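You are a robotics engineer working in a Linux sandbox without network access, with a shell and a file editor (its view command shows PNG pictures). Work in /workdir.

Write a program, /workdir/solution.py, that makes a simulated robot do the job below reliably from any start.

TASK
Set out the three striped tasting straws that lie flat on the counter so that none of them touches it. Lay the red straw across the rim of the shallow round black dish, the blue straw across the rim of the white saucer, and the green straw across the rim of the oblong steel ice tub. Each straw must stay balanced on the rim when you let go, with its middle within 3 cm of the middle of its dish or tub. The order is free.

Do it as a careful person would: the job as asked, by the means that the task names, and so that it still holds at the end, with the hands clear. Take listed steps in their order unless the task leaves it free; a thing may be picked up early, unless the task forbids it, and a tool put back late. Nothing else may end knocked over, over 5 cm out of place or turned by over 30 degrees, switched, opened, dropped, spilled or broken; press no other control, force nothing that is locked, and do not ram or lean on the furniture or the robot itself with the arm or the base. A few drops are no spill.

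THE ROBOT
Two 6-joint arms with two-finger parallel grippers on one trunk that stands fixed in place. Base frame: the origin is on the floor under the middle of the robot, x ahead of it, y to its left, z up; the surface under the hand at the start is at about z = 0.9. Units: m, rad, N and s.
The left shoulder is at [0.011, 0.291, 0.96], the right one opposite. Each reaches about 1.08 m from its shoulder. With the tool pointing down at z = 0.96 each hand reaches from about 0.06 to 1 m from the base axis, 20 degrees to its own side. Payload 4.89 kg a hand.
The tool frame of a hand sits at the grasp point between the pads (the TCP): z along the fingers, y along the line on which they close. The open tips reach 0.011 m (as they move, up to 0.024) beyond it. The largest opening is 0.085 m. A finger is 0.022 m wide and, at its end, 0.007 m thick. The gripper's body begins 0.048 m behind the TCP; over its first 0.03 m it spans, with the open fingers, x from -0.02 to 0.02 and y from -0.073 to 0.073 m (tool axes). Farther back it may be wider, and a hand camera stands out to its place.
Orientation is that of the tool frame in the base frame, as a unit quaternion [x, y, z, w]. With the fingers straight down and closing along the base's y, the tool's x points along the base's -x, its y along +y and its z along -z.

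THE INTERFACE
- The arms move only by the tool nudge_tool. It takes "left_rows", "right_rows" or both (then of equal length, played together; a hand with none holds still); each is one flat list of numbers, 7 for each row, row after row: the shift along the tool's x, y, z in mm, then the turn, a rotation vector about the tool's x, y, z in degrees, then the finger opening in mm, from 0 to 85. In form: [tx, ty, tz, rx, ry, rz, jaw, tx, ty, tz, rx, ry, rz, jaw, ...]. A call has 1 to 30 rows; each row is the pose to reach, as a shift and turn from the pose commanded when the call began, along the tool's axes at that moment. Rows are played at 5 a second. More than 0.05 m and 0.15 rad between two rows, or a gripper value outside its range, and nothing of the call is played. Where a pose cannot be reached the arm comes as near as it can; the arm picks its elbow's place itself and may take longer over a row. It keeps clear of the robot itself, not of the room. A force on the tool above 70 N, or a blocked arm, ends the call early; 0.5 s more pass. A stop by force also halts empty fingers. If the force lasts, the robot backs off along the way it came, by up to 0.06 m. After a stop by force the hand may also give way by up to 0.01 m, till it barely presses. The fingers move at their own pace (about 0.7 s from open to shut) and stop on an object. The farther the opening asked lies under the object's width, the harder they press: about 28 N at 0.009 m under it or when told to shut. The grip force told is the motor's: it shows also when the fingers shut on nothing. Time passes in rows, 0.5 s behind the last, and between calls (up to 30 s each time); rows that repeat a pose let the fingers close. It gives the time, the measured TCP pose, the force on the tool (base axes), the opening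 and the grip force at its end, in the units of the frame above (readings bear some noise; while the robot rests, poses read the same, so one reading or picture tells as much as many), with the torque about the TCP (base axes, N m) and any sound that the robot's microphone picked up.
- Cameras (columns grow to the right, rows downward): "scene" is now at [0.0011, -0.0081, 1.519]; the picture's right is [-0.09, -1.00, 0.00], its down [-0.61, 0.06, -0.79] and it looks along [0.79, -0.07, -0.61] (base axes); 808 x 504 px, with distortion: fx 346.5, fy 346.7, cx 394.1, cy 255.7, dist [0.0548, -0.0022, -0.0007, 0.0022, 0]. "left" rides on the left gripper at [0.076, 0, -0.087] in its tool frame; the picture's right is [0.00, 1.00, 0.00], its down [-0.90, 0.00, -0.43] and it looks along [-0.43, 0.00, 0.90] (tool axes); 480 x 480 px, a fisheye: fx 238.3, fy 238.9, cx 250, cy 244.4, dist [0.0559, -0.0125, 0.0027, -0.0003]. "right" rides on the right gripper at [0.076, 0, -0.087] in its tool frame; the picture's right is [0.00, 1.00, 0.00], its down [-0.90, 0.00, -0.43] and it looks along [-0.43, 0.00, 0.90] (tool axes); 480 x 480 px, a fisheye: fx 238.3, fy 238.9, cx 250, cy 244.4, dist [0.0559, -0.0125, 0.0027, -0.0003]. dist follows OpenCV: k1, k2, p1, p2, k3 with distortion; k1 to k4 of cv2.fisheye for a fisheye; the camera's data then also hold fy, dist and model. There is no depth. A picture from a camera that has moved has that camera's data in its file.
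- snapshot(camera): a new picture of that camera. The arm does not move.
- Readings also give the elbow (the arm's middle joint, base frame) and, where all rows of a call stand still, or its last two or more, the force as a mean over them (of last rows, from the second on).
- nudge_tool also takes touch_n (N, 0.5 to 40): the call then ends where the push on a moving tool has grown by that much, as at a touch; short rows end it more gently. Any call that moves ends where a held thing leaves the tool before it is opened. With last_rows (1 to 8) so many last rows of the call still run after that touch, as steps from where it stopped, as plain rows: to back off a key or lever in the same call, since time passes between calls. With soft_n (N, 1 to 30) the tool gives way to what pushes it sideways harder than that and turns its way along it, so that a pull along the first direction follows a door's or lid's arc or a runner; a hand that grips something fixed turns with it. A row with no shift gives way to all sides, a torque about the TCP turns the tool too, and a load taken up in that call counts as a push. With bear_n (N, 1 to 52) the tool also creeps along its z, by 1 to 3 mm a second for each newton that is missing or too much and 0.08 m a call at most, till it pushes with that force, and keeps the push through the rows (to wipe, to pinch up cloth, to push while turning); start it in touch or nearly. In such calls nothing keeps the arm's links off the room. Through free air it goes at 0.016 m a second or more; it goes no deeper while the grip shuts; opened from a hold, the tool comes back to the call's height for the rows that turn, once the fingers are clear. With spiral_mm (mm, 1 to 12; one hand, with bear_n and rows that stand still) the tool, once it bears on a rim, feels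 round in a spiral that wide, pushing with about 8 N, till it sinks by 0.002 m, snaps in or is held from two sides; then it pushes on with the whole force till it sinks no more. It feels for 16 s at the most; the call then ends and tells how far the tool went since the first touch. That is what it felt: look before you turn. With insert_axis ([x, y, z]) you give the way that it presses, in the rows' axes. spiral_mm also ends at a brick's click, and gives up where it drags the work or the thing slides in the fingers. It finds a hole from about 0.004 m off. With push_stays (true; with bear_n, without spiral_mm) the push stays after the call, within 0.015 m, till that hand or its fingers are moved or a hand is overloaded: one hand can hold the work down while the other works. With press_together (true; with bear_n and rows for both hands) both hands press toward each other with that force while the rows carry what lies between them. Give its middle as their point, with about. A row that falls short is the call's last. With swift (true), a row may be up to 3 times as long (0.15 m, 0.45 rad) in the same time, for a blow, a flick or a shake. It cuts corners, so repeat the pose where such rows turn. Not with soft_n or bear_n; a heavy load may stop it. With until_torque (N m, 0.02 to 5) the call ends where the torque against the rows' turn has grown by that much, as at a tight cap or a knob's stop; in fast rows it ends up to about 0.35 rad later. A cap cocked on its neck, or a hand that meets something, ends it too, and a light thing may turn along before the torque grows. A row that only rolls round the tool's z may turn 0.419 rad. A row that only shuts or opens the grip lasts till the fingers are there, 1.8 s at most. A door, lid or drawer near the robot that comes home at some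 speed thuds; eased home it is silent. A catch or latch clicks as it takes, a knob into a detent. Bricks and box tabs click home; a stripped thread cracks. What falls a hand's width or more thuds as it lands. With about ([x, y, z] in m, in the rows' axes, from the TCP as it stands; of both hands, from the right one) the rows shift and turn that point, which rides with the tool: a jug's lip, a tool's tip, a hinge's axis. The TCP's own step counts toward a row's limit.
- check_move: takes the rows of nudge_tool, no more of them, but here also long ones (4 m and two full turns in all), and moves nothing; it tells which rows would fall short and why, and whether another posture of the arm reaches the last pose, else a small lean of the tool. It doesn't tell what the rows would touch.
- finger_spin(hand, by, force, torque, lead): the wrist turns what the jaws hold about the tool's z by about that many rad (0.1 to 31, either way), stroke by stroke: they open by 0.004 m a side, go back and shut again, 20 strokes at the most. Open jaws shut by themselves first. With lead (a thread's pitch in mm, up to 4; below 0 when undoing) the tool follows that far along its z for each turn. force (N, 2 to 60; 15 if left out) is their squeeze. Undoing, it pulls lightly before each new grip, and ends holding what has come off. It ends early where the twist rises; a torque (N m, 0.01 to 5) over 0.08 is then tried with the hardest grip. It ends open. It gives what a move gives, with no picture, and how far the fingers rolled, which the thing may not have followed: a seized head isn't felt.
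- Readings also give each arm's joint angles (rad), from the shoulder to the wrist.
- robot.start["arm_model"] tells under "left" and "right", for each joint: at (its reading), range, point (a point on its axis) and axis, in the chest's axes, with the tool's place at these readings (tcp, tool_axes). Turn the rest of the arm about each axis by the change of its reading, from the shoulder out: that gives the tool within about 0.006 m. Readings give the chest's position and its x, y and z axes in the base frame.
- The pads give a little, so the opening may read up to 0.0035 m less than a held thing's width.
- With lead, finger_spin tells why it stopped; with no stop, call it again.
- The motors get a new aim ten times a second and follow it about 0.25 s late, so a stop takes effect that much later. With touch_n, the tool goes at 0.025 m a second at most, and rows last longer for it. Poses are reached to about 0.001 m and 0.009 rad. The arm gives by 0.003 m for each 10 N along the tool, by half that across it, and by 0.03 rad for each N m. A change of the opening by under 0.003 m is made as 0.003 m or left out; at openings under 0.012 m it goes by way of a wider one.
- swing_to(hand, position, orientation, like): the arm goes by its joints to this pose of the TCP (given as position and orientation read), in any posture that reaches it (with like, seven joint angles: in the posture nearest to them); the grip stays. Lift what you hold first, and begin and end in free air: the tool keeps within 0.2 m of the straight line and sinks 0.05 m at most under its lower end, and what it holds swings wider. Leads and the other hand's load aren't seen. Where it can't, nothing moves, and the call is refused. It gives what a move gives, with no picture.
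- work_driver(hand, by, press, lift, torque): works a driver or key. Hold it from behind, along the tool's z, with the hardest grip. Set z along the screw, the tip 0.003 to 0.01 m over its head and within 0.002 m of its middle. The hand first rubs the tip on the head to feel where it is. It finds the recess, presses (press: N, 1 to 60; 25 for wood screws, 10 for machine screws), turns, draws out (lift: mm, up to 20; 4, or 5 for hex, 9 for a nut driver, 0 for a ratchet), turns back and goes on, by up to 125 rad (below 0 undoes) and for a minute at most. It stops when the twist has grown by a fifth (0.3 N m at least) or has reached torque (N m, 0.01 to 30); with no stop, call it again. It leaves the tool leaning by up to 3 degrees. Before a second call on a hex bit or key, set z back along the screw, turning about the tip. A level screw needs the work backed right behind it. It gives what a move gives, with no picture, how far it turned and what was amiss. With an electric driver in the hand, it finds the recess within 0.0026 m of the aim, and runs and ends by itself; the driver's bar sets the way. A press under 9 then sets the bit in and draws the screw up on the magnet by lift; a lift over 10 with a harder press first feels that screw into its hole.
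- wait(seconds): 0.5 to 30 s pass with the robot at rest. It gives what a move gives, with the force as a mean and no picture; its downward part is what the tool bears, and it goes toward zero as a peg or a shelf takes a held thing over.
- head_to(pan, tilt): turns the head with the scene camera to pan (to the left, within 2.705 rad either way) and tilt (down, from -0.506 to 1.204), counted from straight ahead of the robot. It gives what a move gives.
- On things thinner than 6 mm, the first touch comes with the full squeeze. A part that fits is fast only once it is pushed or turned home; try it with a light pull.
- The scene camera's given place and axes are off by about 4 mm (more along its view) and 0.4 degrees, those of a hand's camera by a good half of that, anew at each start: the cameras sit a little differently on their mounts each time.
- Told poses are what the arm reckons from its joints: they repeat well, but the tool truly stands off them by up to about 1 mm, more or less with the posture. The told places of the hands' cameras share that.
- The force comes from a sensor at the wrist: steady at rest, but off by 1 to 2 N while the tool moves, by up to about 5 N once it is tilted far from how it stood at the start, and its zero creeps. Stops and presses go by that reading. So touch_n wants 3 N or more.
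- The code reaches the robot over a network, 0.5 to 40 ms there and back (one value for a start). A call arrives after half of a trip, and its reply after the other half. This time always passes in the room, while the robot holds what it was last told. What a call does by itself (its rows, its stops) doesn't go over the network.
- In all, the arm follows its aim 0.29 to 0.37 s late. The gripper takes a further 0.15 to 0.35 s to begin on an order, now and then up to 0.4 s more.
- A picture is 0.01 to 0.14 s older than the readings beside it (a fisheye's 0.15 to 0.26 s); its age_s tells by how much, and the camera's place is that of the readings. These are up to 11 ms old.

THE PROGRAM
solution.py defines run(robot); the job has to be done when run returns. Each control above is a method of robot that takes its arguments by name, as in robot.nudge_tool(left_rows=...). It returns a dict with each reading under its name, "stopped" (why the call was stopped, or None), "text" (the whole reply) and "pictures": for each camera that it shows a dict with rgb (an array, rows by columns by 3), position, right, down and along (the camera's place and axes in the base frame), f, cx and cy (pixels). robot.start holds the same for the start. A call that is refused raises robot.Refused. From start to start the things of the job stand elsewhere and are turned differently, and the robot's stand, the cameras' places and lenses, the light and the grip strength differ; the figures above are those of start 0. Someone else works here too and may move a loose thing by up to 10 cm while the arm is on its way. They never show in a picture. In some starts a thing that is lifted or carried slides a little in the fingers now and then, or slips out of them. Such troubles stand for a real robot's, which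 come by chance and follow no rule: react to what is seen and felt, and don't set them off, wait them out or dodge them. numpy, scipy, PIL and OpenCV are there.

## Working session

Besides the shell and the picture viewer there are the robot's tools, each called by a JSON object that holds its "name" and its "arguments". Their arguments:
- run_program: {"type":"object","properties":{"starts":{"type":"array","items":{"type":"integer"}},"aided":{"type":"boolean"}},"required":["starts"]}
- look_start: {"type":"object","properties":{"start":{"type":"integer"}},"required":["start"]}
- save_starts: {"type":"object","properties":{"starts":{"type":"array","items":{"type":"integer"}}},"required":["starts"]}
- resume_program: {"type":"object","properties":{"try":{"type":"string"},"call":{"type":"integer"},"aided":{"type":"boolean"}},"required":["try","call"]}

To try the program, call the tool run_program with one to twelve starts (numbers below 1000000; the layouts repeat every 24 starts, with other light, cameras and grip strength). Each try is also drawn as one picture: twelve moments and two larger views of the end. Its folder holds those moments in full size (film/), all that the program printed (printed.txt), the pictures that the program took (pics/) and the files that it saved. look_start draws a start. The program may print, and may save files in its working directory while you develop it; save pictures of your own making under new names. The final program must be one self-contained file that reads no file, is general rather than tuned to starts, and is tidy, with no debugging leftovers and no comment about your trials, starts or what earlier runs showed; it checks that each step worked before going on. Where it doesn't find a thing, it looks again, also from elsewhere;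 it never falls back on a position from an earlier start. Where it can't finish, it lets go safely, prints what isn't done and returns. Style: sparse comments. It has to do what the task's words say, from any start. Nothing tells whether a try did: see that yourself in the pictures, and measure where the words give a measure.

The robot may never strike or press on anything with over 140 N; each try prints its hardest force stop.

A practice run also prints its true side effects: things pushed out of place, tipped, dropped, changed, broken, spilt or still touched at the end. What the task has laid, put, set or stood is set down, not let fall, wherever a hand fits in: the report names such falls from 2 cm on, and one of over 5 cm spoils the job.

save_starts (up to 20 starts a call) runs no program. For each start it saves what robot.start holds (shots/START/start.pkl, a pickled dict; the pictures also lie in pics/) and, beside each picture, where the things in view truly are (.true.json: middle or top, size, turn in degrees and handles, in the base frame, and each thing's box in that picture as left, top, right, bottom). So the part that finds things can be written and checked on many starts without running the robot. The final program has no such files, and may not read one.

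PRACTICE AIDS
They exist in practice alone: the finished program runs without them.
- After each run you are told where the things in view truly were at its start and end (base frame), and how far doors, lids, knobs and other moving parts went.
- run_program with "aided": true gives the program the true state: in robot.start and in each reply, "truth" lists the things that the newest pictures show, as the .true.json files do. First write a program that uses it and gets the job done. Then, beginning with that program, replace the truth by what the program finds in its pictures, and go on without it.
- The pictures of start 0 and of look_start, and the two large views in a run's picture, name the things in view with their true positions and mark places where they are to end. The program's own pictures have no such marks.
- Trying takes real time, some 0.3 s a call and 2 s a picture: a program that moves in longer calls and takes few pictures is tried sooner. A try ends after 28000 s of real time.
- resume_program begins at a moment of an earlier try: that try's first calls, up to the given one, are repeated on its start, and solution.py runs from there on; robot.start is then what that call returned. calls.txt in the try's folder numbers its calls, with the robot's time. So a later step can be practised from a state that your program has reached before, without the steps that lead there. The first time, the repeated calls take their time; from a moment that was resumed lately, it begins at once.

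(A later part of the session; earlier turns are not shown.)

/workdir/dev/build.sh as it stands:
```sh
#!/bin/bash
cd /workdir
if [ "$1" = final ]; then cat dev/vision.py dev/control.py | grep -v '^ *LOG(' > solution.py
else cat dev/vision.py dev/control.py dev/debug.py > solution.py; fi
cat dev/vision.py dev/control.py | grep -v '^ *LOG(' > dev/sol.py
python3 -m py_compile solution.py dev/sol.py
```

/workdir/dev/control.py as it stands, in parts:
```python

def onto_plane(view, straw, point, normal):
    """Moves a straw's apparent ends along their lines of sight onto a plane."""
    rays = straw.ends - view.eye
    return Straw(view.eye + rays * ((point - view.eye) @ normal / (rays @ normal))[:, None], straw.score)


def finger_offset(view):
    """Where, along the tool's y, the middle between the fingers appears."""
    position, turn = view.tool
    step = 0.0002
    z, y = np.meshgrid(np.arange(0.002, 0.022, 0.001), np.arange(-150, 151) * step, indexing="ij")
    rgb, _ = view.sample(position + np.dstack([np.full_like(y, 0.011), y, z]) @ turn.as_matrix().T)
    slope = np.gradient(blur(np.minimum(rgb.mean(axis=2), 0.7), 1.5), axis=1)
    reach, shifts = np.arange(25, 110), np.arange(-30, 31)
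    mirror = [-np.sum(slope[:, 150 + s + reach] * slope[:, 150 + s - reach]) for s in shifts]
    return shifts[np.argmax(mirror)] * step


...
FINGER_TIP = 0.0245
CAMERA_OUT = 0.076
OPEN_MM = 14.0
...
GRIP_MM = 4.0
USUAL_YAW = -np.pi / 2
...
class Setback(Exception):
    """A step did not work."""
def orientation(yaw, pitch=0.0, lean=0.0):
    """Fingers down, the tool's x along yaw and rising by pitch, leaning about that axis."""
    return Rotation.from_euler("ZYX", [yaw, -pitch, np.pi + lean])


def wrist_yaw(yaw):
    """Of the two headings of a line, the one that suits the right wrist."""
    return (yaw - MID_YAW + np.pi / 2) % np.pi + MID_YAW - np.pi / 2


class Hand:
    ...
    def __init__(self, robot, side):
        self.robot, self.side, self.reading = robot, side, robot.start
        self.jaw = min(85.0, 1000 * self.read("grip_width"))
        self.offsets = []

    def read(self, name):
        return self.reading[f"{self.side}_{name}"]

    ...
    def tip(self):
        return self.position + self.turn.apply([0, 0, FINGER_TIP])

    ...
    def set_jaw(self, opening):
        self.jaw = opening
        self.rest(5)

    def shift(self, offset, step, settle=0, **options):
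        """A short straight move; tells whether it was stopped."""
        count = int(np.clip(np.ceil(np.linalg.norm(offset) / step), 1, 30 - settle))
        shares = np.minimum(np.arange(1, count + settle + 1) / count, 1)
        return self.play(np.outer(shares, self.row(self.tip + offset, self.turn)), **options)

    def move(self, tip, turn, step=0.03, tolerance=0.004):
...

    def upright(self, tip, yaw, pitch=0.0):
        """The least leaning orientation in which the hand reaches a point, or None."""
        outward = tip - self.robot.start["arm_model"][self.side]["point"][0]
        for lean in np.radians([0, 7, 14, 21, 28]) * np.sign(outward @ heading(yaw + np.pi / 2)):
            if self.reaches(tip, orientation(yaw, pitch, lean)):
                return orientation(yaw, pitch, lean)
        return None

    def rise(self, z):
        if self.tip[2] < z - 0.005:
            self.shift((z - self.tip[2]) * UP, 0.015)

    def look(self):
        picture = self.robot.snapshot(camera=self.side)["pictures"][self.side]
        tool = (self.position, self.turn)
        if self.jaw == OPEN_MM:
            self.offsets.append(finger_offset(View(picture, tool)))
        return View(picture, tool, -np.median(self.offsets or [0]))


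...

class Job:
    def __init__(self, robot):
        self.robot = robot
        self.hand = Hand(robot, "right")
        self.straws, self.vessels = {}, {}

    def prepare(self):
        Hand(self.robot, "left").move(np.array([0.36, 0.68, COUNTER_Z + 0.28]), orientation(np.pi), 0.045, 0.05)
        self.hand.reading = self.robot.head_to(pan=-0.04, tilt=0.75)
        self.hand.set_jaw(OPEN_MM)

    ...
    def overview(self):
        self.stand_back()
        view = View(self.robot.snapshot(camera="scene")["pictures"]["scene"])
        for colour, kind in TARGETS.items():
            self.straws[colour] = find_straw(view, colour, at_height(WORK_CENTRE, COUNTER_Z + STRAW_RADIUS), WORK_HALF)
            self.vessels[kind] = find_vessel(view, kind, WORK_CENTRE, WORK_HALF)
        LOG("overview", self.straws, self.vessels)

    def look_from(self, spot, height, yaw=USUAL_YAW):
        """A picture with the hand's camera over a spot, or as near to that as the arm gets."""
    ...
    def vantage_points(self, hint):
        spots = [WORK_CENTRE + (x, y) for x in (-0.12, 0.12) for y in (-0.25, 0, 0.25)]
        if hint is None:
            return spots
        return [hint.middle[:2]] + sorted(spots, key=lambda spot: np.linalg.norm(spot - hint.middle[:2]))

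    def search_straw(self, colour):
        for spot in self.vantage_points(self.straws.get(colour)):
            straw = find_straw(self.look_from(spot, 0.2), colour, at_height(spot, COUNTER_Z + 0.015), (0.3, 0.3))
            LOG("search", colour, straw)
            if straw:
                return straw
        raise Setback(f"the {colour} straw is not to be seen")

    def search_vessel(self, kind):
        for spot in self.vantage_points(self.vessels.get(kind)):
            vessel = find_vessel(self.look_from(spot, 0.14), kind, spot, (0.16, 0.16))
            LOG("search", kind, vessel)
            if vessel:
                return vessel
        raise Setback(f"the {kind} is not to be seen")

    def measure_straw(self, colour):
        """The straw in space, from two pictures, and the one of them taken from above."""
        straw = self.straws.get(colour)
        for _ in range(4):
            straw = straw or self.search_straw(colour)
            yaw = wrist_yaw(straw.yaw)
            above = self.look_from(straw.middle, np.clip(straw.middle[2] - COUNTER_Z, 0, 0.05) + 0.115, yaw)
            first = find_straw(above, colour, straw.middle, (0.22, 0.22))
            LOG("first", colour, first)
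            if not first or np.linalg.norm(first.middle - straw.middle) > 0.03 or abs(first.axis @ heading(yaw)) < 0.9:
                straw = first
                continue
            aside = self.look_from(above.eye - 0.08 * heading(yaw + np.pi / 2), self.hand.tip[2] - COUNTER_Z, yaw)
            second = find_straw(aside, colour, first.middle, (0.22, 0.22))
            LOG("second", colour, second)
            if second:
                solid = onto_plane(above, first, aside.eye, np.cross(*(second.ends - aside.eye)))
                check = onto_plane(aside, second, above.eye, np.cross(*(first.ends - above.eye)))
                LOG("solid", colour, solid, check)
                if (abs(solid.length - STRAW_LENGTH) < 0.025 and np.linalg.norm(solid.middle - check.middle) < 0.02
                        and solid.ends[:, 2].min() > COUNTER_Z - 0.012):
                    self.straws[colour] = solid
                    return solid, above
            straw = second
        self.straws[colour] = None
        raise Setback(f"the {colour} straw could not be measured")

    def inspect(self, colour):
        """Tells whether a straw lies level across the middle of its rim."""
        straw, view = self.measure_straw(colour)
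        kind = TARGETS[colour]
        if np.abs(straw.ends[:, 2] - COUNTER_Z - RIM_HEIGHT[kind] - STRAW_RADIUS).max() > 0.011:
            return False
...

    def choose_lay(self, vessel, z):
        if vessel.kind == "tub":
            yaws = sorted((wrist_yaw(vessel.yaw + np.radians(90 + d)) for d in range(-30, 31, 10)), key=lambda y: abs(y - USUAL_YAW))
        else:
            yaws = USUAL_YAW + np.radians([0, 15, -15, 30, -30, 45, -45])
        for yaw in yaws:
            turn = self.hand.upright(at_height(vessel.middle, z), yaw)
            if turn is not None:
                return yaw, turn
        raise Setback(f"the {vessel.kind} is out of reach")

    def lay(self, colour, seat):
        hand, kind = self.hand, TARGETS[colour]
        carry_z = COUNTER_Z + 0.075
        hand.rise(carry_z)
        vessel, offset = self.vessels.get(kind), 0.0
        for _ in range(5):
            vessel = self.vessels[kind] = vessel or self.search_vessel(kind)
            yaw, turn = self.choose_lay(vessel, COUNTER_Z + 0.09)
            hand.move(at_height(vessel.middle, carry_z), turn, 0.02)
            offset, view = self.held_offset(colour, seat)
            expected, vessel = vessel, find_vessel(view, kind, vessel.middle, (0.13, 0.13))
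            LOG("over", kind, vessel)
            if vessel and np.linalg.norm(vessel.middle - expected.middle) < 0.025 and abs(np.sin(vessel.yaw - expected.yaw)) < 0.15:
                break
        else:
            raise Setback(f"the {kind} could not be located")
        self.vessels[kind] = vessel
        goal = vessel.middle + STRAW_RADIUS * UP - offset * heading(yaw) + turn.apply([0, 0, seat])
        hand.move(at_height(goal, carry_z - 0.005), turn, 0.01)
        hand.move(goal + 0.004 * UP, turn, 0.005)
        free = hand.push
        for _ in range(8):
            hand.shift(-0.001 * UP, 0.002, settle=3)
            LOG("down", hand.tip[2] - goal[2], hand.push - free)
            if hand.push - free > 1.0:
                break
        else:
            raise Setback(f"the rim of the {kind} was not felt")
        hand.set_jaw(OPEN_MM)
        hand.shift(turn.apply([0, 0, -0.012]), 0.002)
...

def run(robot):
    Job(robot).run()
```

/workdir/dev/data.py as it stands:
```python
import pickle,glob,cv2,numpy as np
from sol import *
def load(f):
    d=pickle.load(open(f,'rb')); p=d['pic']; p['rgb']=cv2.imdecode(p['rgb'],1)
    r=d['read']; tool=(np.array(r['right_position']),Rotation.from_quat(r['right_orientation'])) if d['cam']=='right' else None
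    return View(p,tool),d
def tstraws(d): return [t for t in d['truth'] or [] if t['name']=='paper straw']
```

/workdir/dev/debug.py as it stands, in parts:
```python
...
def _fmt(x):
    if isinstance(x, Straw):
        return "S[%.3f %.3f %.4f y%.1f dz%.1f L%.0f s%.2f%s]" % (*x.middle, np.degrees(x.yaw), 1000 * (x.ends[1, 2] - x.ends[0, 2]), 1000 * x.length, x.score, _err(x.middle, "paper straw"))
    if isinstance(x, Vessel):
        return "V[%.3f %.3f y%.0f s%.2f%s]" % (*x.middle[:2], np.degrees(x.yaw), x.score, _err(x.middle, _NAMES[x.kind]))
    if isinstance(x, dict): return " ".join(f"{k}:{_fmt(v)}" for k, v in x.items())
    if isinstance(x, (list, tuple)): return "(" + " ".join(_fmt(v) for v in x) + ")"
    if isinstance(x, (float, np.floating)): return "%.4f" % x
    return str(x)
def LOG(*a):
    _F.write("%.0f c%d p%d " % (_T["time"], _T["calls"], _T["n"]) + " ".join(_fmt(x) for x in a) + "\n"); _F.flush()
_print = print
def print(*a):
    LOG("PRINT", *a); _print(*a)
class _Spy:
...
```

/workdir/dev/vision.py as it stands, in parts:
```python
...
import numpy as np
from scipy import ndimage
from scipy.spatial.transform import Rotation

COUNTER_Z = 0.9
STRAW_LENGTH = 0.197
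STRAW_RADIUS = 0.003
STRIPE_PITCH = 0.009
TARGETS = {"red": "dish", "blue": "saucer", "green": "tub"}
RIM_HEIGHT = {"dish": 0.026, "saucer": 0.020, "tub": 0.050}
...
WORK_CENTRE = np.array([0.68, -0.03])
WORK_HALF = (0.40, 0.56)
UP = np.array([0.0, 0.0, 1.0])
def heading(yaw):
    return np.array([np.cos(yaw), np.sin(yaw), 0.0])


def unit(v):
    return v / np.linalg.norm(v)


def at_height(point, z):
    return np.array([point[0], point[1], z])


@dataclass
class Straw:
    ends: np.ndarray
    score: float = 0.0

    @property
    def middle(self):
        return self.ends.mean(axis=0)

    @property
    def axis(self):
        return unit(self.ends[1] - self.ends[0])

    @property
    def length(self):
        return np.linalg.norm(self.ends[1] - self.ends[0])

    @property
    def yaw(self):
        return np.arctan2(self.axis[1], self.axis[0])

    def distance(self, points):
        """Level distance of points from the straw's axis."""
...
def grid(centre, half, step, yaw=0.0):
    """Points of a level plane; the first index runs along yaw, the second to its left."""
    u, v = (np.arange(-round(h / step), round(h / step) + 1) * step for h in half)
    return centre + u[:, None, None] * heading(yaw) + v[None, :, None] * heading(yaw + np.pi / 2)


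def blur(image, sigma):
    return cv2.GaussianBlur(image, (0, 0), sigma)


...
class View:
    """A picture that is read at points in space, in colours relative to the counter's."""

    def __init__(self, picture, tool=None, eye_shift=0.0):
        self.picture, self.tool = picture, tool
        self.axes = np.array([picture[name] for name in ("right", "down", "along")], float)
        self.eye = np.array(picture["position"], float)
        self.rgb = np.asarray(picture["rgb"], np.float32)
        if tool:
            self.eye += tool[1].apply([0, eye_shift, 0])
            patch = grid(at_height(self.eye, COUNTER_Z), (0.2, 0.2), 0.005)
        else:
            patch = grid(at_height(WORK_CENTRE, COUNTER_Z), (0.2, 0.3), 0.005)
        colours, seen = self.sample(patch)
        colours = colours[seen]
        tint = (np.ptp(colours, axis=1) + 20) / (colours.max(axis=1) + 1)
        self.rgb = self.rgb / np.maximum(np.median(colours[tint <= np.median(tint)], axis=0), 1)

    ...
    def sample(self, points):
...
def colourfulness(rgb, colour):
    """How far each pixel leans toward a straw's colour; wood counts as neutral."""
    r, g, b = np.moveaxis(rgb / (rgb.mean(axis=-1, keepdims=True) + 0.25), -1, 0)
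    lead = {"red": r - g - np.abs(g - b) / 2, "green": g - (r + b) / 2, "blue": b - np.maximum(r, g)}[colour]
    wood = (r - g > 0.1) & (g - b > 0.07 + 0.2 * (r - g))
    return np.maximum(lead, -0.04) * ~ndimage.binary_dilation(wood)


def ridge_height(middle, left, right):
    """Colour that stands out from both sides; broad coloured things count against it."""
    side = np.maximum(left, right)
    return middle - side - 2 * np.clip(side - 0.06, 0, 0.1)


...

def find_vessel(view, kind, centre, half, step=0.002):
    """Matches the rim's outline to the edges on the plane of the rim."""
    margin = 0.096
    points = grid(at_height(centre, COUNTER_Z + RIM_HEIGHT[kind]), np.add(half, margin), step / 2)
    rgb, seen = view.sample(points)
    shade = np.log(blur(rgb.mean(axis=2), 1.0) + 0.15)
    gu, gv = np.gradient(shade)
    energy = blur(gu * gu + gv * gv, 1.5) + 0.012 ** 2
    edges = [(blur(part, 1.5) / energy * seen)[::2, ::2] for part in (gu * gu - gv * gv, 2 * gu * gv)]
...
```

View /workdir/dev/t.png

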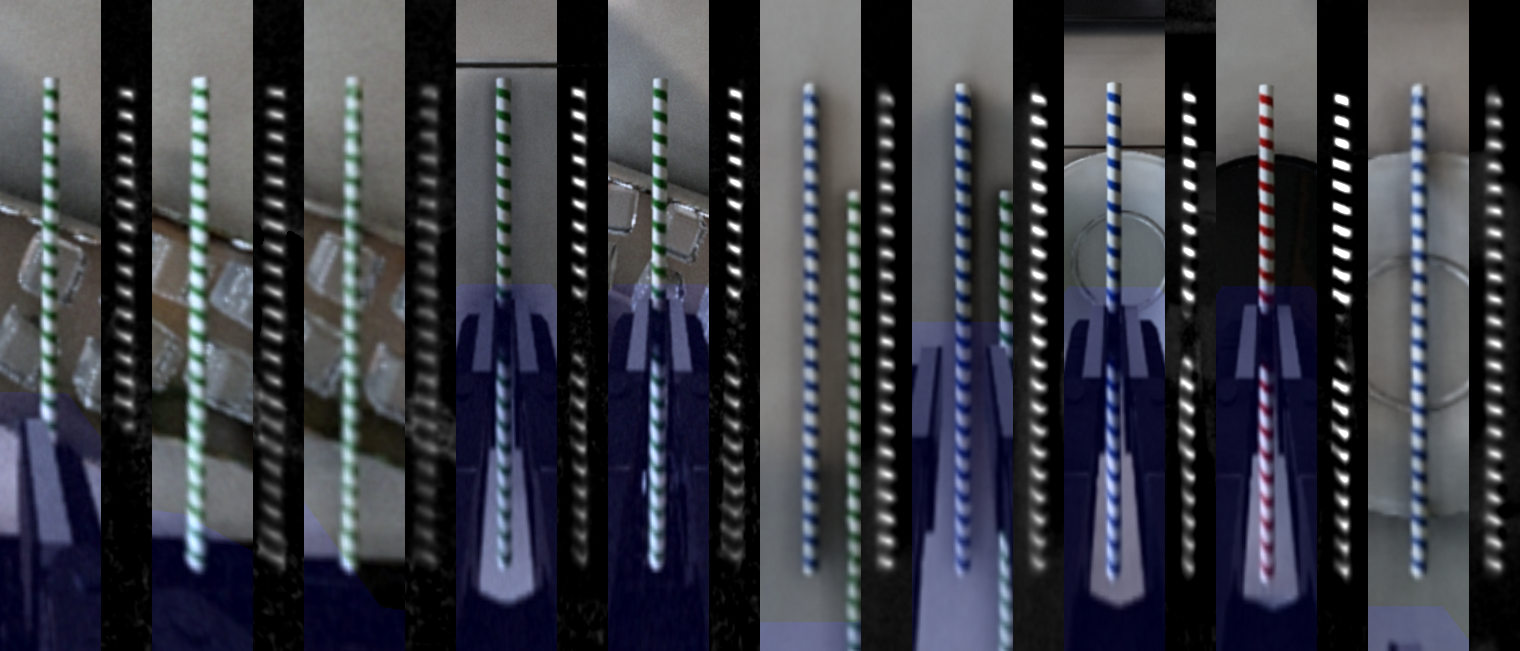

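```bash
cd /workdir; python3 - <<'E'
s=open('dev/vision.py').read()
a=s.index('def ridge_height'); b=s.index('def find_vessel')
s=s[:a]+'''def spot_straws(view, colour, centre, half, step=0.002):
    """The clearest thin, striped, straw-long lines of a colour on a level plane, best first."""
    points = grid(centre, half, step)
    rgb, seen = view.sample(points)
    grey = rgb.mean(axis=2)
    layers = np.dstack([colourfulness(blur(rgb, 1.3), colour) * seen, grey / (blur(grey, 2) + 0.15)])
    size = int(np.hypot(*grey.shape))
    pivot = (grey.shape[1] // 2, grey.shape[0] // 2)
    flank, stretch = round(0.012 / step), (1, round(2 * STRIPE_PITCH / step))
    found = []
    for degrees in range(0, 180, 2):
        warp = cv2.getRotationMatrix2D(pivot, -degrees, 1)
        warp[:, 2] += np.subtract(size // 2, pivot)
        tone, shade = cv2.split(cv2.warpAffine(layers, warp, (size, size)))
        tone, stripes = cv2.blur(tone, stretch), cv2.blur(np.abs(shade - np.roll(shade, 2, 0)), stretch)
        beside = np.maximum(np.roll(tone, flank, 1), np.roll(tone, -flank, 1))
        evidence = np.minimum(tone - beside - 2 * np.clip(beside - 0.06, 0, 0.1), 0.4 * stripes - 0.015)
        line = cv2.blur(np.clip(evidence, -0.05, 0.05) + 0.05 * evidence, (1, round(0.19 / step)))
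        _, score, _, peak = cv2.minMaxLoc(line)
        column, row = cv2.invertAffineTransform(warp) @ (*peak, 1)
        found.append(Straw(points[0, 0] + (row * step, column * step, 0), heading(np.radians(degrees)), score))
    distinct = []
    for straw in sorted(found, key=lambda s: -s.score):
        if straw.score > 0.008 and all(s.distance(straw.middle) > 0.02 or abs(s.axis @ straw.axis) < 0.94 for s in distinct):
            distinct.append(straw)
    return distinct[:4]


def stripe_peaks(view, colour, guess, step=0.0004):
    """Centres a level line on the stripes near a guess; gives it and the stripes' places and strengths."""
    middle, yaw = guess.middle, guess.yaw
    period = (1, round(STRIPE_PITCH / step) | 1)
    for reach in (0.009, 0.006, 0.006):
        points = grid(middle, (0.19, reach), step, yaw)
        along, side = (points[:, 0] - middle) @ heading(yaw), (points[0] - middle) @ heading(yaw + np.pi / 2)
        tone = colourfulness(blur(view.sample(points)[0], 1.5), colour)
        swing = np.minimum(cv2.blur(np.abs(tone - cv2.blur(tone, period)), period), np.maximum(cv2.blur(tone, period), 0))
        weight = np.maximum(swing - 0.4 * swing.max(axis=1, keepdims=True), 0) + 1e-9
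        centres, trust = weight @ side / weight.sum(axis=1), np.minimum(swing.max(axis=1), 0.08) + 1e-6
        fit = np.zeros(2)
        for scale in (0.004, 0.002, 0.001, 0.001):
            fit = np.polyfit(along, centres, 1, w=trust / (1 + ((centres - np.polyval(fit, along)) / scale) ** 2 + (along / 0.11) ** 8))
        middle, yaw = middle + fit[1] * heading(yaw + np.pi / 2), yaw + np.arctan(fit[0])
    strip = view.sample(grid(middle, (0.19, 0.0016), step, yaw))[0]
    profile = ndimage.gaussian_filter1d(colourfulness(blur(strip, 1.5), colour).mean(axis=1), 2)
    peaks, info = signal.find_peaks(profile, height=0.03, prominence=0.015, wlen=2 * period[1])
    return middle, heading(yaw), along[peaks], info["prominences"]


def fit_spacing(numbers, places):
    """Perspective law place = (a * number + b) / (c * number + 1) of evenly spaced marks."""
    return np.linalg.lstsq(np.column_stack([numbers, np.ones(len(numbers)), -numbers * places]), places, rcond=None)[0]


def number_stripes(places, strengths):
    """Grows an evenly spaced chain from the clearest five peaks; gives its numbers and places."""
    if len(places) < 8:
        return np.empty(0), np.empty(0)
    gaps = sliding_window_view(np.diff(places), 4)
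    even = (gaps.max(axis=1) < 1.3 * gaps.min(axis=1)) & (np.abs(np.log(gaps.mean(axis=1) / STRIPE_PITCH)) < 0.6)
    seed = np.argmax(even * sliding_window_view(strengths, 5).min(axis=1))
    if not even[seed]:
        return np.empty(0), np.empty(0)
    chain = {n: seed + n for n in range(5)}
    for way in (1, -1):
        last = number = 4 if way > 0 else 0
        while abs(number - last) < 6:
            number += way
            numbers, known = np.array(list(chain)), places[list(chain.values())]
            a, b, c = fit_spacing(numbers, known)
            expected, before = ((a * n + b) / max(c * n + 1, 0.1) for n in (number, number - way))
            peak = np.argmin(np.abs(places - expected))
            if abs(places[peak] - expected) < 0.22 * abs(expected - before) and peak not in chain.values():
                chain[number], last = peak, number
    numbers, peaks = np.array(sorted(chain.items())).T
    windows = [(numbers >= n) & (numbers < n + STRIPE_COUNT) for n in numbers]
    kept = max(windows, key=lambda window: strengths[peaks[window]].sum())
    kept &= np.isin(numbers + 1, numbers) | np.isin(numbers - 1, numbers)
    return numbers[kept], places[peaks[kept]]


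def measure_straw(view, colour, guess):
    """The straw in space from the perspective of its stripes; its score is the share of it that shows."""
    middle, along, places, strengths = stripe_peaks(view, colour, guess)
    numbers, places = number_stripes(places, strengths)
    if len(numbers) < 7:
        return None
    sight = middle - view.eye
    down = sight - (sight @ along) * along
    slopes = (places + sight @ along) / np.linalg.norm(down)
    good = np.ones(len(numbers), bool)
    for _ in range(3):
        a, b, c = fit_spacing(numbers[good], slopes[good])
        misfit = np.abs(a * numbers + b - slopes * (c * numbers + 1)) / np.hypot(a, c)
        good = misfit < max(3 * np.median(misfit), 0.04)
    if np.median(misfit) > 0.06:
        return None
    depth, number = STRIPE_PITCH / np.hypot(a, c), (numbers[0] + numbers[-1]) / 2
    shown = (numbers[-1] - numbers[0] + 1) / STRIPE_COUNT
    if shown < 0.93:
        # The gripper hides the end that points away from the camera.
        number -= np.sign(along @ view.tool[1].apply([1, 0, 0])) * (1 - shown) * STRIPE_COUNT / 2
    surface = view.eye + depth * ((a * number + b) * along + (c * number + 1) * unit(down))
    return Straw(surface + STRAW_RADIUS * unit(a * unit(down) - c * along), unit(a * along + c * unit(down)), shown)


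def find_straw(view, colour, centre, half):
    measured = (measure_straw(view, colour, guess) for guess in spot_straws(view, colour, centre, half))
    return next((straw for straw in measured if straw and -0.015 < straw.middle[2] - COUNTER_Z < 0.1), None)


'''+s[b:]
a=s.index('@dataclass\nclass Straw'); b=s.index('@dataclass\nclass Vessel')
s=s[:a]+'''@dataclass
class Straw:
    middle: np.ndarray
    axis: np.ndarray
    score: float = 0.0

    @property
    def ends(self):
        return self.middle + np.outer([-0.5, 0.5], self.axis) * STRAW_LENGTH

    @property
    def yaw(self):
        return np.arctan2(self.axis[1], self.axis[0])

    def distance(self, points):
        """Level distance of points from the straw's axis."""
        offset = points - self.middle
        beyond = np.abs(offset @ heading(self.yaw)) - np.linalg.norm(self.axis[:2]) * STRAW_LENGTH / 2
        return np.hypot(np.maximum(beyond, 0), offset @ heading(self.yaw + np.pi / 2))


'''+s[b:]
s=s.replace("from scipy import ndimage\n","from numpy.lib.stride_tricks import sliding_window_view\nfrom scipy import ndimage, signal\n").replace("STRIPE_PITCH = 0.009\n","STRIPE_COUNT = 22\nSTRIPE_PITCH = STRAW_LENGTH / STRIPE_COUNT\n")
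open('dev/vision.py','w').write(s)
E
dev/build.sh
cat > dev/t5.py <<'E'
from data import *
import sys,json
if len(sys.argv)<2:
  for s in range(20):
    d=pickle.load(open(f'shots/{s}/start.pkl','rb')); v=View(d['pictures']['scene'])
    S=np.array([t['centre'] for t in json.load(open(f'shots/{s}/pics/000_scene.true.json'))['things'] if 'straw' in t['name']])
    o=''
    for i,c in enumerate(TARGETS):
        o+=c[0]+','.join(('*' if np.linalg.norm(g.middle-S[i])<.03 else '')+f'{g.score*1000:.0f}' for g in spot_straws(v,c,at_height(WORK_CENTRE,.903),WORK_HALF)[:2])+' '
    print(s,o,end='| ')
for f in [f for a in sys.argv[1:] for f in sorted(glob.glob(a))]:
    v,d=load(f)
    if not v.tool: continue
    o=f[-8:-4]+f' z{v.tool[0][2]:.2f} '
    for c in TARGETS:
        if d['read']['right_grip_width']<.008:
            R=v.tool[1]; st=measure_straw(v,c,Straw(v.tool[0]+R.apply([0,0,.0215]),R.apply([1,0,0])))
        else: st=find_straw(v,c,at_height(v.eye,.91),(.22,.22))
        if st:
            t=min(tstraws(d),key=lambda t:np.linalg.norm(t['centre']-st.middle)); e=(st.middle-t['centre'])*1000
            o+=f"{c[0]}({e[0]:.0f} {e[1]:.0f} {e[2]:.1f}) p{np.degrees(np.arcsin(st.axis[2])):.1f} n{st.score*22:.0f} "
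    print(o)
E
python3 dev/t5.py; echo; python3 dev/t5.py 'runs/004_start9/*.pkl' 'runs/004_start1/s02[0-4].pkl' 'runs/004_start1/s03[1-4].pkl'
```

```text
0 r*54,22 b*57,25 g*48,15 | 1 r*57,15 b*57,15 g*53,15 | 2 r*56,16 b*57,19 g*53,14 | 3 r*55,13 b*56,10 g*47,10 | 4 r*54,17 b*53,10 g*38 | 5 r*55,11 b*56,21 g*48,13 | 6 r*54,10 b*54,9 g*31,16 | 7 r*54,14 b*56,17 g*44,10 | 8 r*54,18 b*54,18 g*43 | 9 r*57,22 b*57,19 g*53,16 | 10 r*54,14 b*55,16 g*35 | 11 r*56,14 b*57,21 g*51,12 | 12 r*52,17 b*56,20 g*36,15 | 13 r*55,13 b*56,27 g*52,13 | 14 r*55,17 b*56,21 g*46,13 | 15 r*55,15 b*56,14 g*50,11 | 16 r*54,15 b*57,19 g*33,21 | 17 r*54,12 b*56,19 g*48,12 | 18 r*53,14 b*55,12 g*52,17 | 19 r*53,10 b*54,15 g*34 | 
s002 z1.04 r(-0 3 -6.0) p-0.1 n22 b(1 2 -6.0) p-0.1 n22 g(1 -2 -5.9) p-0.0 n21 
s003 z1.04 r(1 3 -5.6) p0.2 n22 b(2 2 -5.5) p-0.0 n22 g(2 3 -5.8) p0.1 n22 
s004 z0.95 r(-0 4 -4.2) p0.0 n7 b(0 3 -4.5) p0.0 n22 g(1 3 -5.2) p-1.7 n8 
s005 z0.94 b(-0 3 -4.5) p-0.1 n22 
s006 z1.00 b(-0 2 -3.9) p-0.8 n22 
s007 z1.04 r(-0 4 -5.8) p0.1 n22 g(1 -2 -5.8) p0.0 n21 
s008 z1.12 r(0 3 -6.2) p-0.3 n22 g(1 3 -6.6) p-0.1 n22 
s009 z1.12 r(-0 3 -6.8) p0.1 n22 g(1 3 -6.4) p-0.3 n22 
s010 z1.12 r(-0 37 -7.8) p0.3 n18 g(1 89 -11.0) p-0.9 n12 
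s011 z1.12 b(2 3 -7.0) p-0.2 n22 g(-1 4 -6.2) p-0.8 n22 
s012 z1.05 b(1 3 -5.8) p0.0 n22 
s013 z1.05 b(2 3 -5.5) p-0.2 n22 g(-1 4 -5.4) p-0.1 n22 
s014 z1.04 r(1 2 -5.7) p0.2 n22 g(2 2 -5.8) p0.1 n22 
s015 z1.04 r(1 2 -5.3) p-0.0 n22 g(3 2 -5.6) p-0.0 n22 
s016 z0.95 r(1 3 -4.5) p-0.0 n22 g(2 2 -4.3) p0.2 n22 
s017 z0.94 r(1 3 -4.1) p-0.2 n22 b(-3 25 -5.7) p-0.9 n19 
s018 z1.00 r(0 3 -4.1) p-1.1 n22 
s020 z1.04 r(-13 -29 20.9) p-6.4 n9 g(0 -1 -5.0) p-0.5 n22 
s021 z1.04 g(1 -0 -4.6) p-0.2 n22 
s022 z0.95 g(-0 1 -4.7) p-0.2 n22 
s023 z0.94 b(-4 -4 -4.7) p0.3 n22 g(-1 1 -3.7) p0.3 n22 
s024 z1.00 b(-2 -4 -4.9) p0.4 n19 g(0 1 -4.0) p0.6 n22 
s031 z1.12 g(0 0 -5.4) p-0.5 n22 
s032 z1.05 g(1 1 -4.9) p-0.5 n16 
s033 z1.05 b(-270 -11 15.4) p-16.1 n13 g(1 1 -5.0) p-0.4 n22 
s034 z1.05 g(0 1 -5.2) p-0.2 n15 
```

```bash
cd /workdir; python3 - <<'E'
s=open('dev/vision.py').read()
s=s.replace('''    if len(numbers) < 7:
        return None
''','''    if len(numbers) < 7:
        return None
    stripe, paper = np.median(view.sample(middle + np.stack([places[1:], (places[1:] + places[:-1]) / 2])[..., None] * along)[0], axis=1)
    if stripe.sum() > 0.85 * paper.sum() or CHANNELS[np.argmax(stripe / (paper + 0.01))] != colour:
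        return None
''').replace("TARGETS =",'CHANNELS = ("red", "green", "blue")\nTARGETS =',1)
s=s.replace("eye_shift=0.0):","eye_shift=(0, 0, 0)):").replace("tool[1].apply([0, eye_shift, 0])","tool[1].apply(eye_shift)")
open('dev/vision.py','w').write(s)

s=open('dev/control.py').read()
a=s.index('def onto_plane'); b=s.index('def finger_offset'); s=s[:a]+s[b:]
s=s.replace("        self.offsets = []\n","        self.offsets = []\n        self.eye_shift = np.zeros(3)\n")
s=s.replace('''        return View(picture, tool, -np.median(self.offsets or [0]))''','''            self.eye_shift[1] = -np.median(self.offsets)
        return View(picture, tool, self.eye_shift)''')
s=s.replace('''            self.straws[colour] = find_straw(view, colour, at_height(WORK_CENTRE, COUNTER_Z + STRAW_RADIUS), WORK_HALF)
''','''            spotted = spot_straws(view, colour, at_height(WORK_CENTRE, COUNTER_Z + STRAW_RADIUS), WORK_HALF)
            self.straws[colour] = next((straw for straw in spotted if straw.score > 0.024), None)
''')
a=s.index('    def search_straw'); b=s.index('    def choose_lay')
s=s[:a]+'''    def search_vessel(self, kind):
        for spot in self.vantage_points(self.vessels.get(kind)):
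            vessel = find_vessel(self.look_from(spot, 0.14), kind, spot, (0.16, 0.16))
            LOG("search", kind, vessel)
            if vessel:
                return vessel
        raise Setback(f"the {kind} is not to be seen")

    def sightings(self, colour):
        """Where a straw may be: as last seen, then as seen from one vantage point after another."""
        last = self.straws.get(colour)
        yield last
        for spot in self.vantage_points(last):
            LOG("search", colour, spot)
            yield find_straw(self.look_from(spot, 0.17), colour, at_height(spot, COUNTER_Z + 0.015), (0.28, 0.28))

    def locate_straw(self, colour):
        """The straw, measured from right above it, and that picture."""
        for straw in self.sightings(colour):
            for _ in range(3):
                if not straw:
                    break
                view = self.look_from(straw.middle, straw.ends[:, 2].max() - COUNTER_Z + 0.11, wrist_yaw(straw.yaw))
                expected, straw = straw, find_straw(view, colour, straw.middle, (0.22, 0.22))
                LOG("locate", colour, straw)
                if straw and straw.score > WHOLE and np.linalg.norm(straw.middle - expected.middle) < 0.05:
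                    self.straws[colour] = straw
                    return straw, view
        self.straws[colour] = None
        raise Setback(f"the {colour} straw is not to be seen")

    def is_laid(self, kind, straw, view):
        """Whether a straw lies level across the middle of a rim."""
        if abs(straw.axis[2]) > 0.04 or abs(straw.middle[2] - STRAW_RADIUS - COUNTER_Z - RIM_HEIGHT[kind]) > 0.008:
            return False
        vessel = find_vessel(view, kind, straw.middle, (0.1, 0.1))
        LOG("is_laid", kind, vessel)
        if not vessel:
            return False
        self.vessels[kind] = vessel
        return np.linalg.norm((straw.middle - vessel.middle)[:2]) < 0.02 and vessel.distance(straw.ends).min() > 0.005

    def pick(self, colour, straw, view):
        hand = self.hand
        others = [find_straw(view, other, straw.middle, (0.2, 0.2)) for other in TARGETS if other != colour]
        others = [thing for thing in (*others, *self.vessels.values()) if thing]
        flat = abs(straw.axis[2]) < 0.02 and straw.middle[2] < COUNTER_Z + 0.012
        yaw = wrist_yaw(straw.yaw)
        pitch = 0.0 if flat else np.arctan(straw.axis[2] / (straw.axis @ heading(yaw)))
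        lean = hand.least_lean(straw.middle + 0.03 * UP, yaw, pitch)
        if lean is None:
            raise Setback(f"the {colour} straw is out of reach")
        hand.move(at_height(straw.middle, max(straw.middle[2] + 0.03, COUNTER_Z + 0.065)), orientation(yaw, pitch, lean))
        hand.move(straw.middle + 0.02 * UP, orientation(yaw, pitch, lean), 0.015)

        near = measure_straw(hand.look(), colour, straw)
        LOG("hover", colour, near, flat, hand.eye_shift)
        if not near or np.linalg.norm(near.middle - straw.middle) > 0.015 or abs(near.axis @ straw.axis) < 0.995:
            raise Setback(f"the {colour} straw has moved")
        yaw += np.arctan(np.tan(near.yaw - yaw))
        spot = roomiest_grip(near, others)
        depth = COUNTER_Z + STRAW_RADIUS if flat else spot[2]
        LOG("grip", spot - near.middle, others[:-3])
        hand.move(at_height(spot, depth + 0.007), orientation(yaw, pitch, lean), 0.01, 0.0012)

        touched = hand.shift(-0.013 * UP, 0.0008, touch_n=3)
        LOG("touch", bool(touched), hand.tip, hand.push, spot)
        if touched and hand.tip[2] > depth + (0 if flat else 0.002):
            raise Setback(f"the fingers did not get round the {colour} straw")
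        if touched:
            if flat:
                hand.eye_shift[2] += spot[2] - STRAW_RADIUS - hand.tip[2]
            hand.shift((0.0001 + 0.0003 * max(hand.push, 0)) * UP, 0.002)
        hand.set_jaw(GRIP_MM)
        LOG("gripped", hand.tip, hand.push, hand.read("grip_width"), hand.read("grasp_force"))
        if not hand.holding or hand.read("grip_width") > 0.008:
            hand.set_jaw(OPEN_MM)
            raise Setback(f"the grip on the {colour} straw failed")
        hand.shift(0.012 * UP, 0.003, settle=2)

    def held_straw(self, colour):
        """The held straw in the tool's axes, from the fingertips, and the picture."""
        hand = self.hand
        if not hand.holding:
            raise Setback("the straw slipped out of the fingers")
        view = hand.look()
        straw = measure_straw(view, colour, Straw(hand.tip - hand.turn.apply([0, 0, STRAW_RADIUS]), hand.turn.apply([1, 0, 0])))
        if not straw:
            raise Setback(f"the {colour} straw does not show in the fingers")
        middle, axis = hand.turn.inv().apply([straw.middle - hand.tip, straw.axis])
        LOG("held", straw, middle * 1000, axis, hand.read("grip_width"), hand.read("grasp_force"))
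        return Straw(middle, axis * np.sign(axis[0]), straw.score), view

'''+s[b:]
a=s.index('    def choose_lay'); b=s.index('def run(robot)')
s=s[:a]+'''    def choose_lay(self, vessel, z):
        if vessel.kind == "tub":
            yaws = sorted((wrist_yaw(vessel.yaw + np.radians(90 + d)) for d in range(-30, 31, 10)), key=lambda y: abs(y - USUAL_YAW))
        else:
            yaws = USUAL_YAW + np.radians([0, 15, -15, 30, -30, 45, -45])
        for yaw in yaws:
            lean = self.hand.least_lean(at_height(vessel.middle, z), yaw)
            if lean is not None:
                return yaw, lean
        raise Setback(f"the {vessel.kind} is out of reach")

    def lay(self, colour):
        hand, kind = self.hand, TARGETS[colour]
        carry_z = COUNTER_Z + 0.075
        hand.rise(carry_z)
        vessel = self.vessels.get(kind)
        for _ in range(5):
            vessel = self.vessels[kind] = vessel or self.search_vessel(kind)
            yaw, lean = self.choose_lay(vessel, COUNTER_Z + 0.09)
            hand.move(at_height(vessel.middle, carry_z), orientation(yaw, 0, lean), 0.02)
            held, view = self.held_straw(colour)
            expected, vessel = vessel, find_vessel(view, kind, vessel.middle, (0.13, 0.13))
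            LOG("over", kind, vessel, np.degrees([yaw, lean]))
            if vessel and np.linalg.norm(vessel.middle - expected.middle) < 0.025 and abs(np.sin(vessel.yaw - expected.yaw)) < 0.15:
                break
        else:
            raise Setback(f"the {kind} could not be located")
        self.vessels[kind] = vessel
        turn = orientation(yaw, 0, lean) * Rotation.from_rotvec([0, np.arcsin(held.axis[2]), 0])
        goal = vessel.middle + STRAW_RADIUS * UP - turn.apply(held.middle)
        hand.move(at_height(goal, carry_z - 0.005), turn, 0.01)
        hand.move(goal + 0.003 * UP, turn, 0.005)
        free = hand.push
        for _ in range(8):
            hand.shift(-0.001 * UP, 0.002, settle=3)
            LOG("down", hand.tip[2] - goal[2], hand.push - free)
            if hand.push - free > 1.3:
                break
        else:
            raise Setback(f"the rim of the {kind} was not felt")
        LOG("rim", hand.tip[2] - goal[2], hand.push - free)
        hand.set_jaw(OPEN_MM)
        hand.shift(turn.apply([0, 0, -0.012]), 0.002)
        self.straws[colour] = Straw(vessel.middle + STRAW_RADIUS * UP, heading(yaw))

    def run(self):
        self.prepare()
        self.overview()
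        for colour in ("blue", "red", "green"):
            for _ in range(6):
                try:
                    straw, view = self.locate_straw(colour)
                    if self.is_laid(TARGETS[colour], straw, view):
                        print(colour, "done")
                        break
                    self.pick(colour, straw, view)
                    self.lay(colour)
                except Setback as setback:
                    print("SETBACK", setback)
                    if self.hand.holding:
                        return
                    if self.hand.jaw == GRIP_MM:
                        self.straws[colour] = Straw(at_height(self.hand.tip, COUNTER_Z + 0.015), self.hand.turn.apply([1, 0, 0]))
                    self.hand.set_jaw(OPEN_MM)
        self.overview()


'''+s[b:]
s=s.replace('''    def upright(self, tip, yaw, pitch=0.0):
        """The least leaning orientation in which the hand reaches a point, or None."""''','''    def least_lean(self, tip, yaw, pitch=0.0):
        """The smallest lean with which the hand reaches a point, or None."""''').replace("                return orientation(yaw, pitch, lean)\n","                return lean\n")
s=s.replace('''class Job:''','''def roomiest_grip(straw, others):
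    """The point near a straw's middle at which the open fingers have the most room."""
    across = heading(straw.yaw + np.pi / 2)
    half_gap = OPEN_MM / 2000
    options = []
    for u in np.linspace(-0.03, 0.03, 13):
        for v in np.linspace(-0.003, 0.003, 13):
            spot = straw.middle + u * straw.axis + v * across
            edge = spot + np.outer([-0.011, 0, 0.011], straw.axis)
            room = [half_gap - abs(v)] + [np.abs(other.distance(edge)).min() - half_gap - FINGER_THICKNESS for other in others]
            options.append((min(room) - 0.03 * abs(u), spot))
    return max(options, key=lambda option: option[0])[1]


class Job:''').replace("CAMERA_OUT =","FINGER_THICKNESS = 0.0075\nCAMERA_OUT =")
open('dev/control.py','w').write(s)
s=open('dev/vision.py').read()
s=s.replace("shown < 0.93","shown < WHOLE").replace("CHANNELS = (","WHOLE = 0.93\nCHANNELS = (",1)
open('dev/vision.py','w').write(s)
s=open('dev/debug.py').read()
s=s.replace("dz%.1f L%.0f s","p%.1f s").replace("1000 * (x.ends[1, 2] - x.ends[0, 2]), 1000 * x.length,","np.degrees(np.arcsin(x.axis[2])),").replace('LOG("PRINT", *a); _print(*a)','LOG("PRINT", *a)')
open('dev/debug.py','w').write(s)
E
dev/build.sh; python3 dev/t5.py 'runs/004_start9/s01[1-7].pkl' 'runs/004_start1/s02[0-4].pkl' 'runs/004_start1/s03[1-4].pkl'
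```

```text
s011 z1.12 b(2 3 -7.0) p-0.2 n22 g(-1 4 -6.2) p-0.8 n22 
s012 z1.05 b(1 3 -5.8) p0.0 n22 
s013 z1.05 b(2 3 -5.5) p-0.2 n22 g(-1 4 -5.4) p-0.1 n22 
s014 z1.04 r(1 2 -5.7) p0.2 n22 g(2 2 -5.8) p0.1 n22 
s015 z1.04 r(1 2 -5.3) p-0.0 n22 g(3 2 -5.6) p-0.0 n22 
s016 z0.95 r(1 3 -4.5) p-0.0 n22 g(2 2 -4.3) p0.2 n22 
s017 z0.94 r(1 3 -4.1) p-0.2 n22 
s020 z1.04 r(-13 -29 20.9) p-6.4 n9 g(0 -1 -5.0) p-0.5 n22 
s021 z1.04 g(1 -0 -4.6) p-0.2 n22 
s022 z0.95 g(-0 1 -4.7) p-0.2 n22 
s023 z0.94 g(-1 1 -3.7) p0.3 n22 
s024 z1.00 g(0 1 -4.0) p0.6 n22 
s031 z1.12 g(0 0 -5.4) p-0.5 n22 
s032 z1.05 g(1 1 -4.9) p-0.5 n16 
s033 z1.05 g(1 1 -5.0) p-0.4 n22 
s034 z1.05 g(0 1 -5.2) p-0.2 n15 
```

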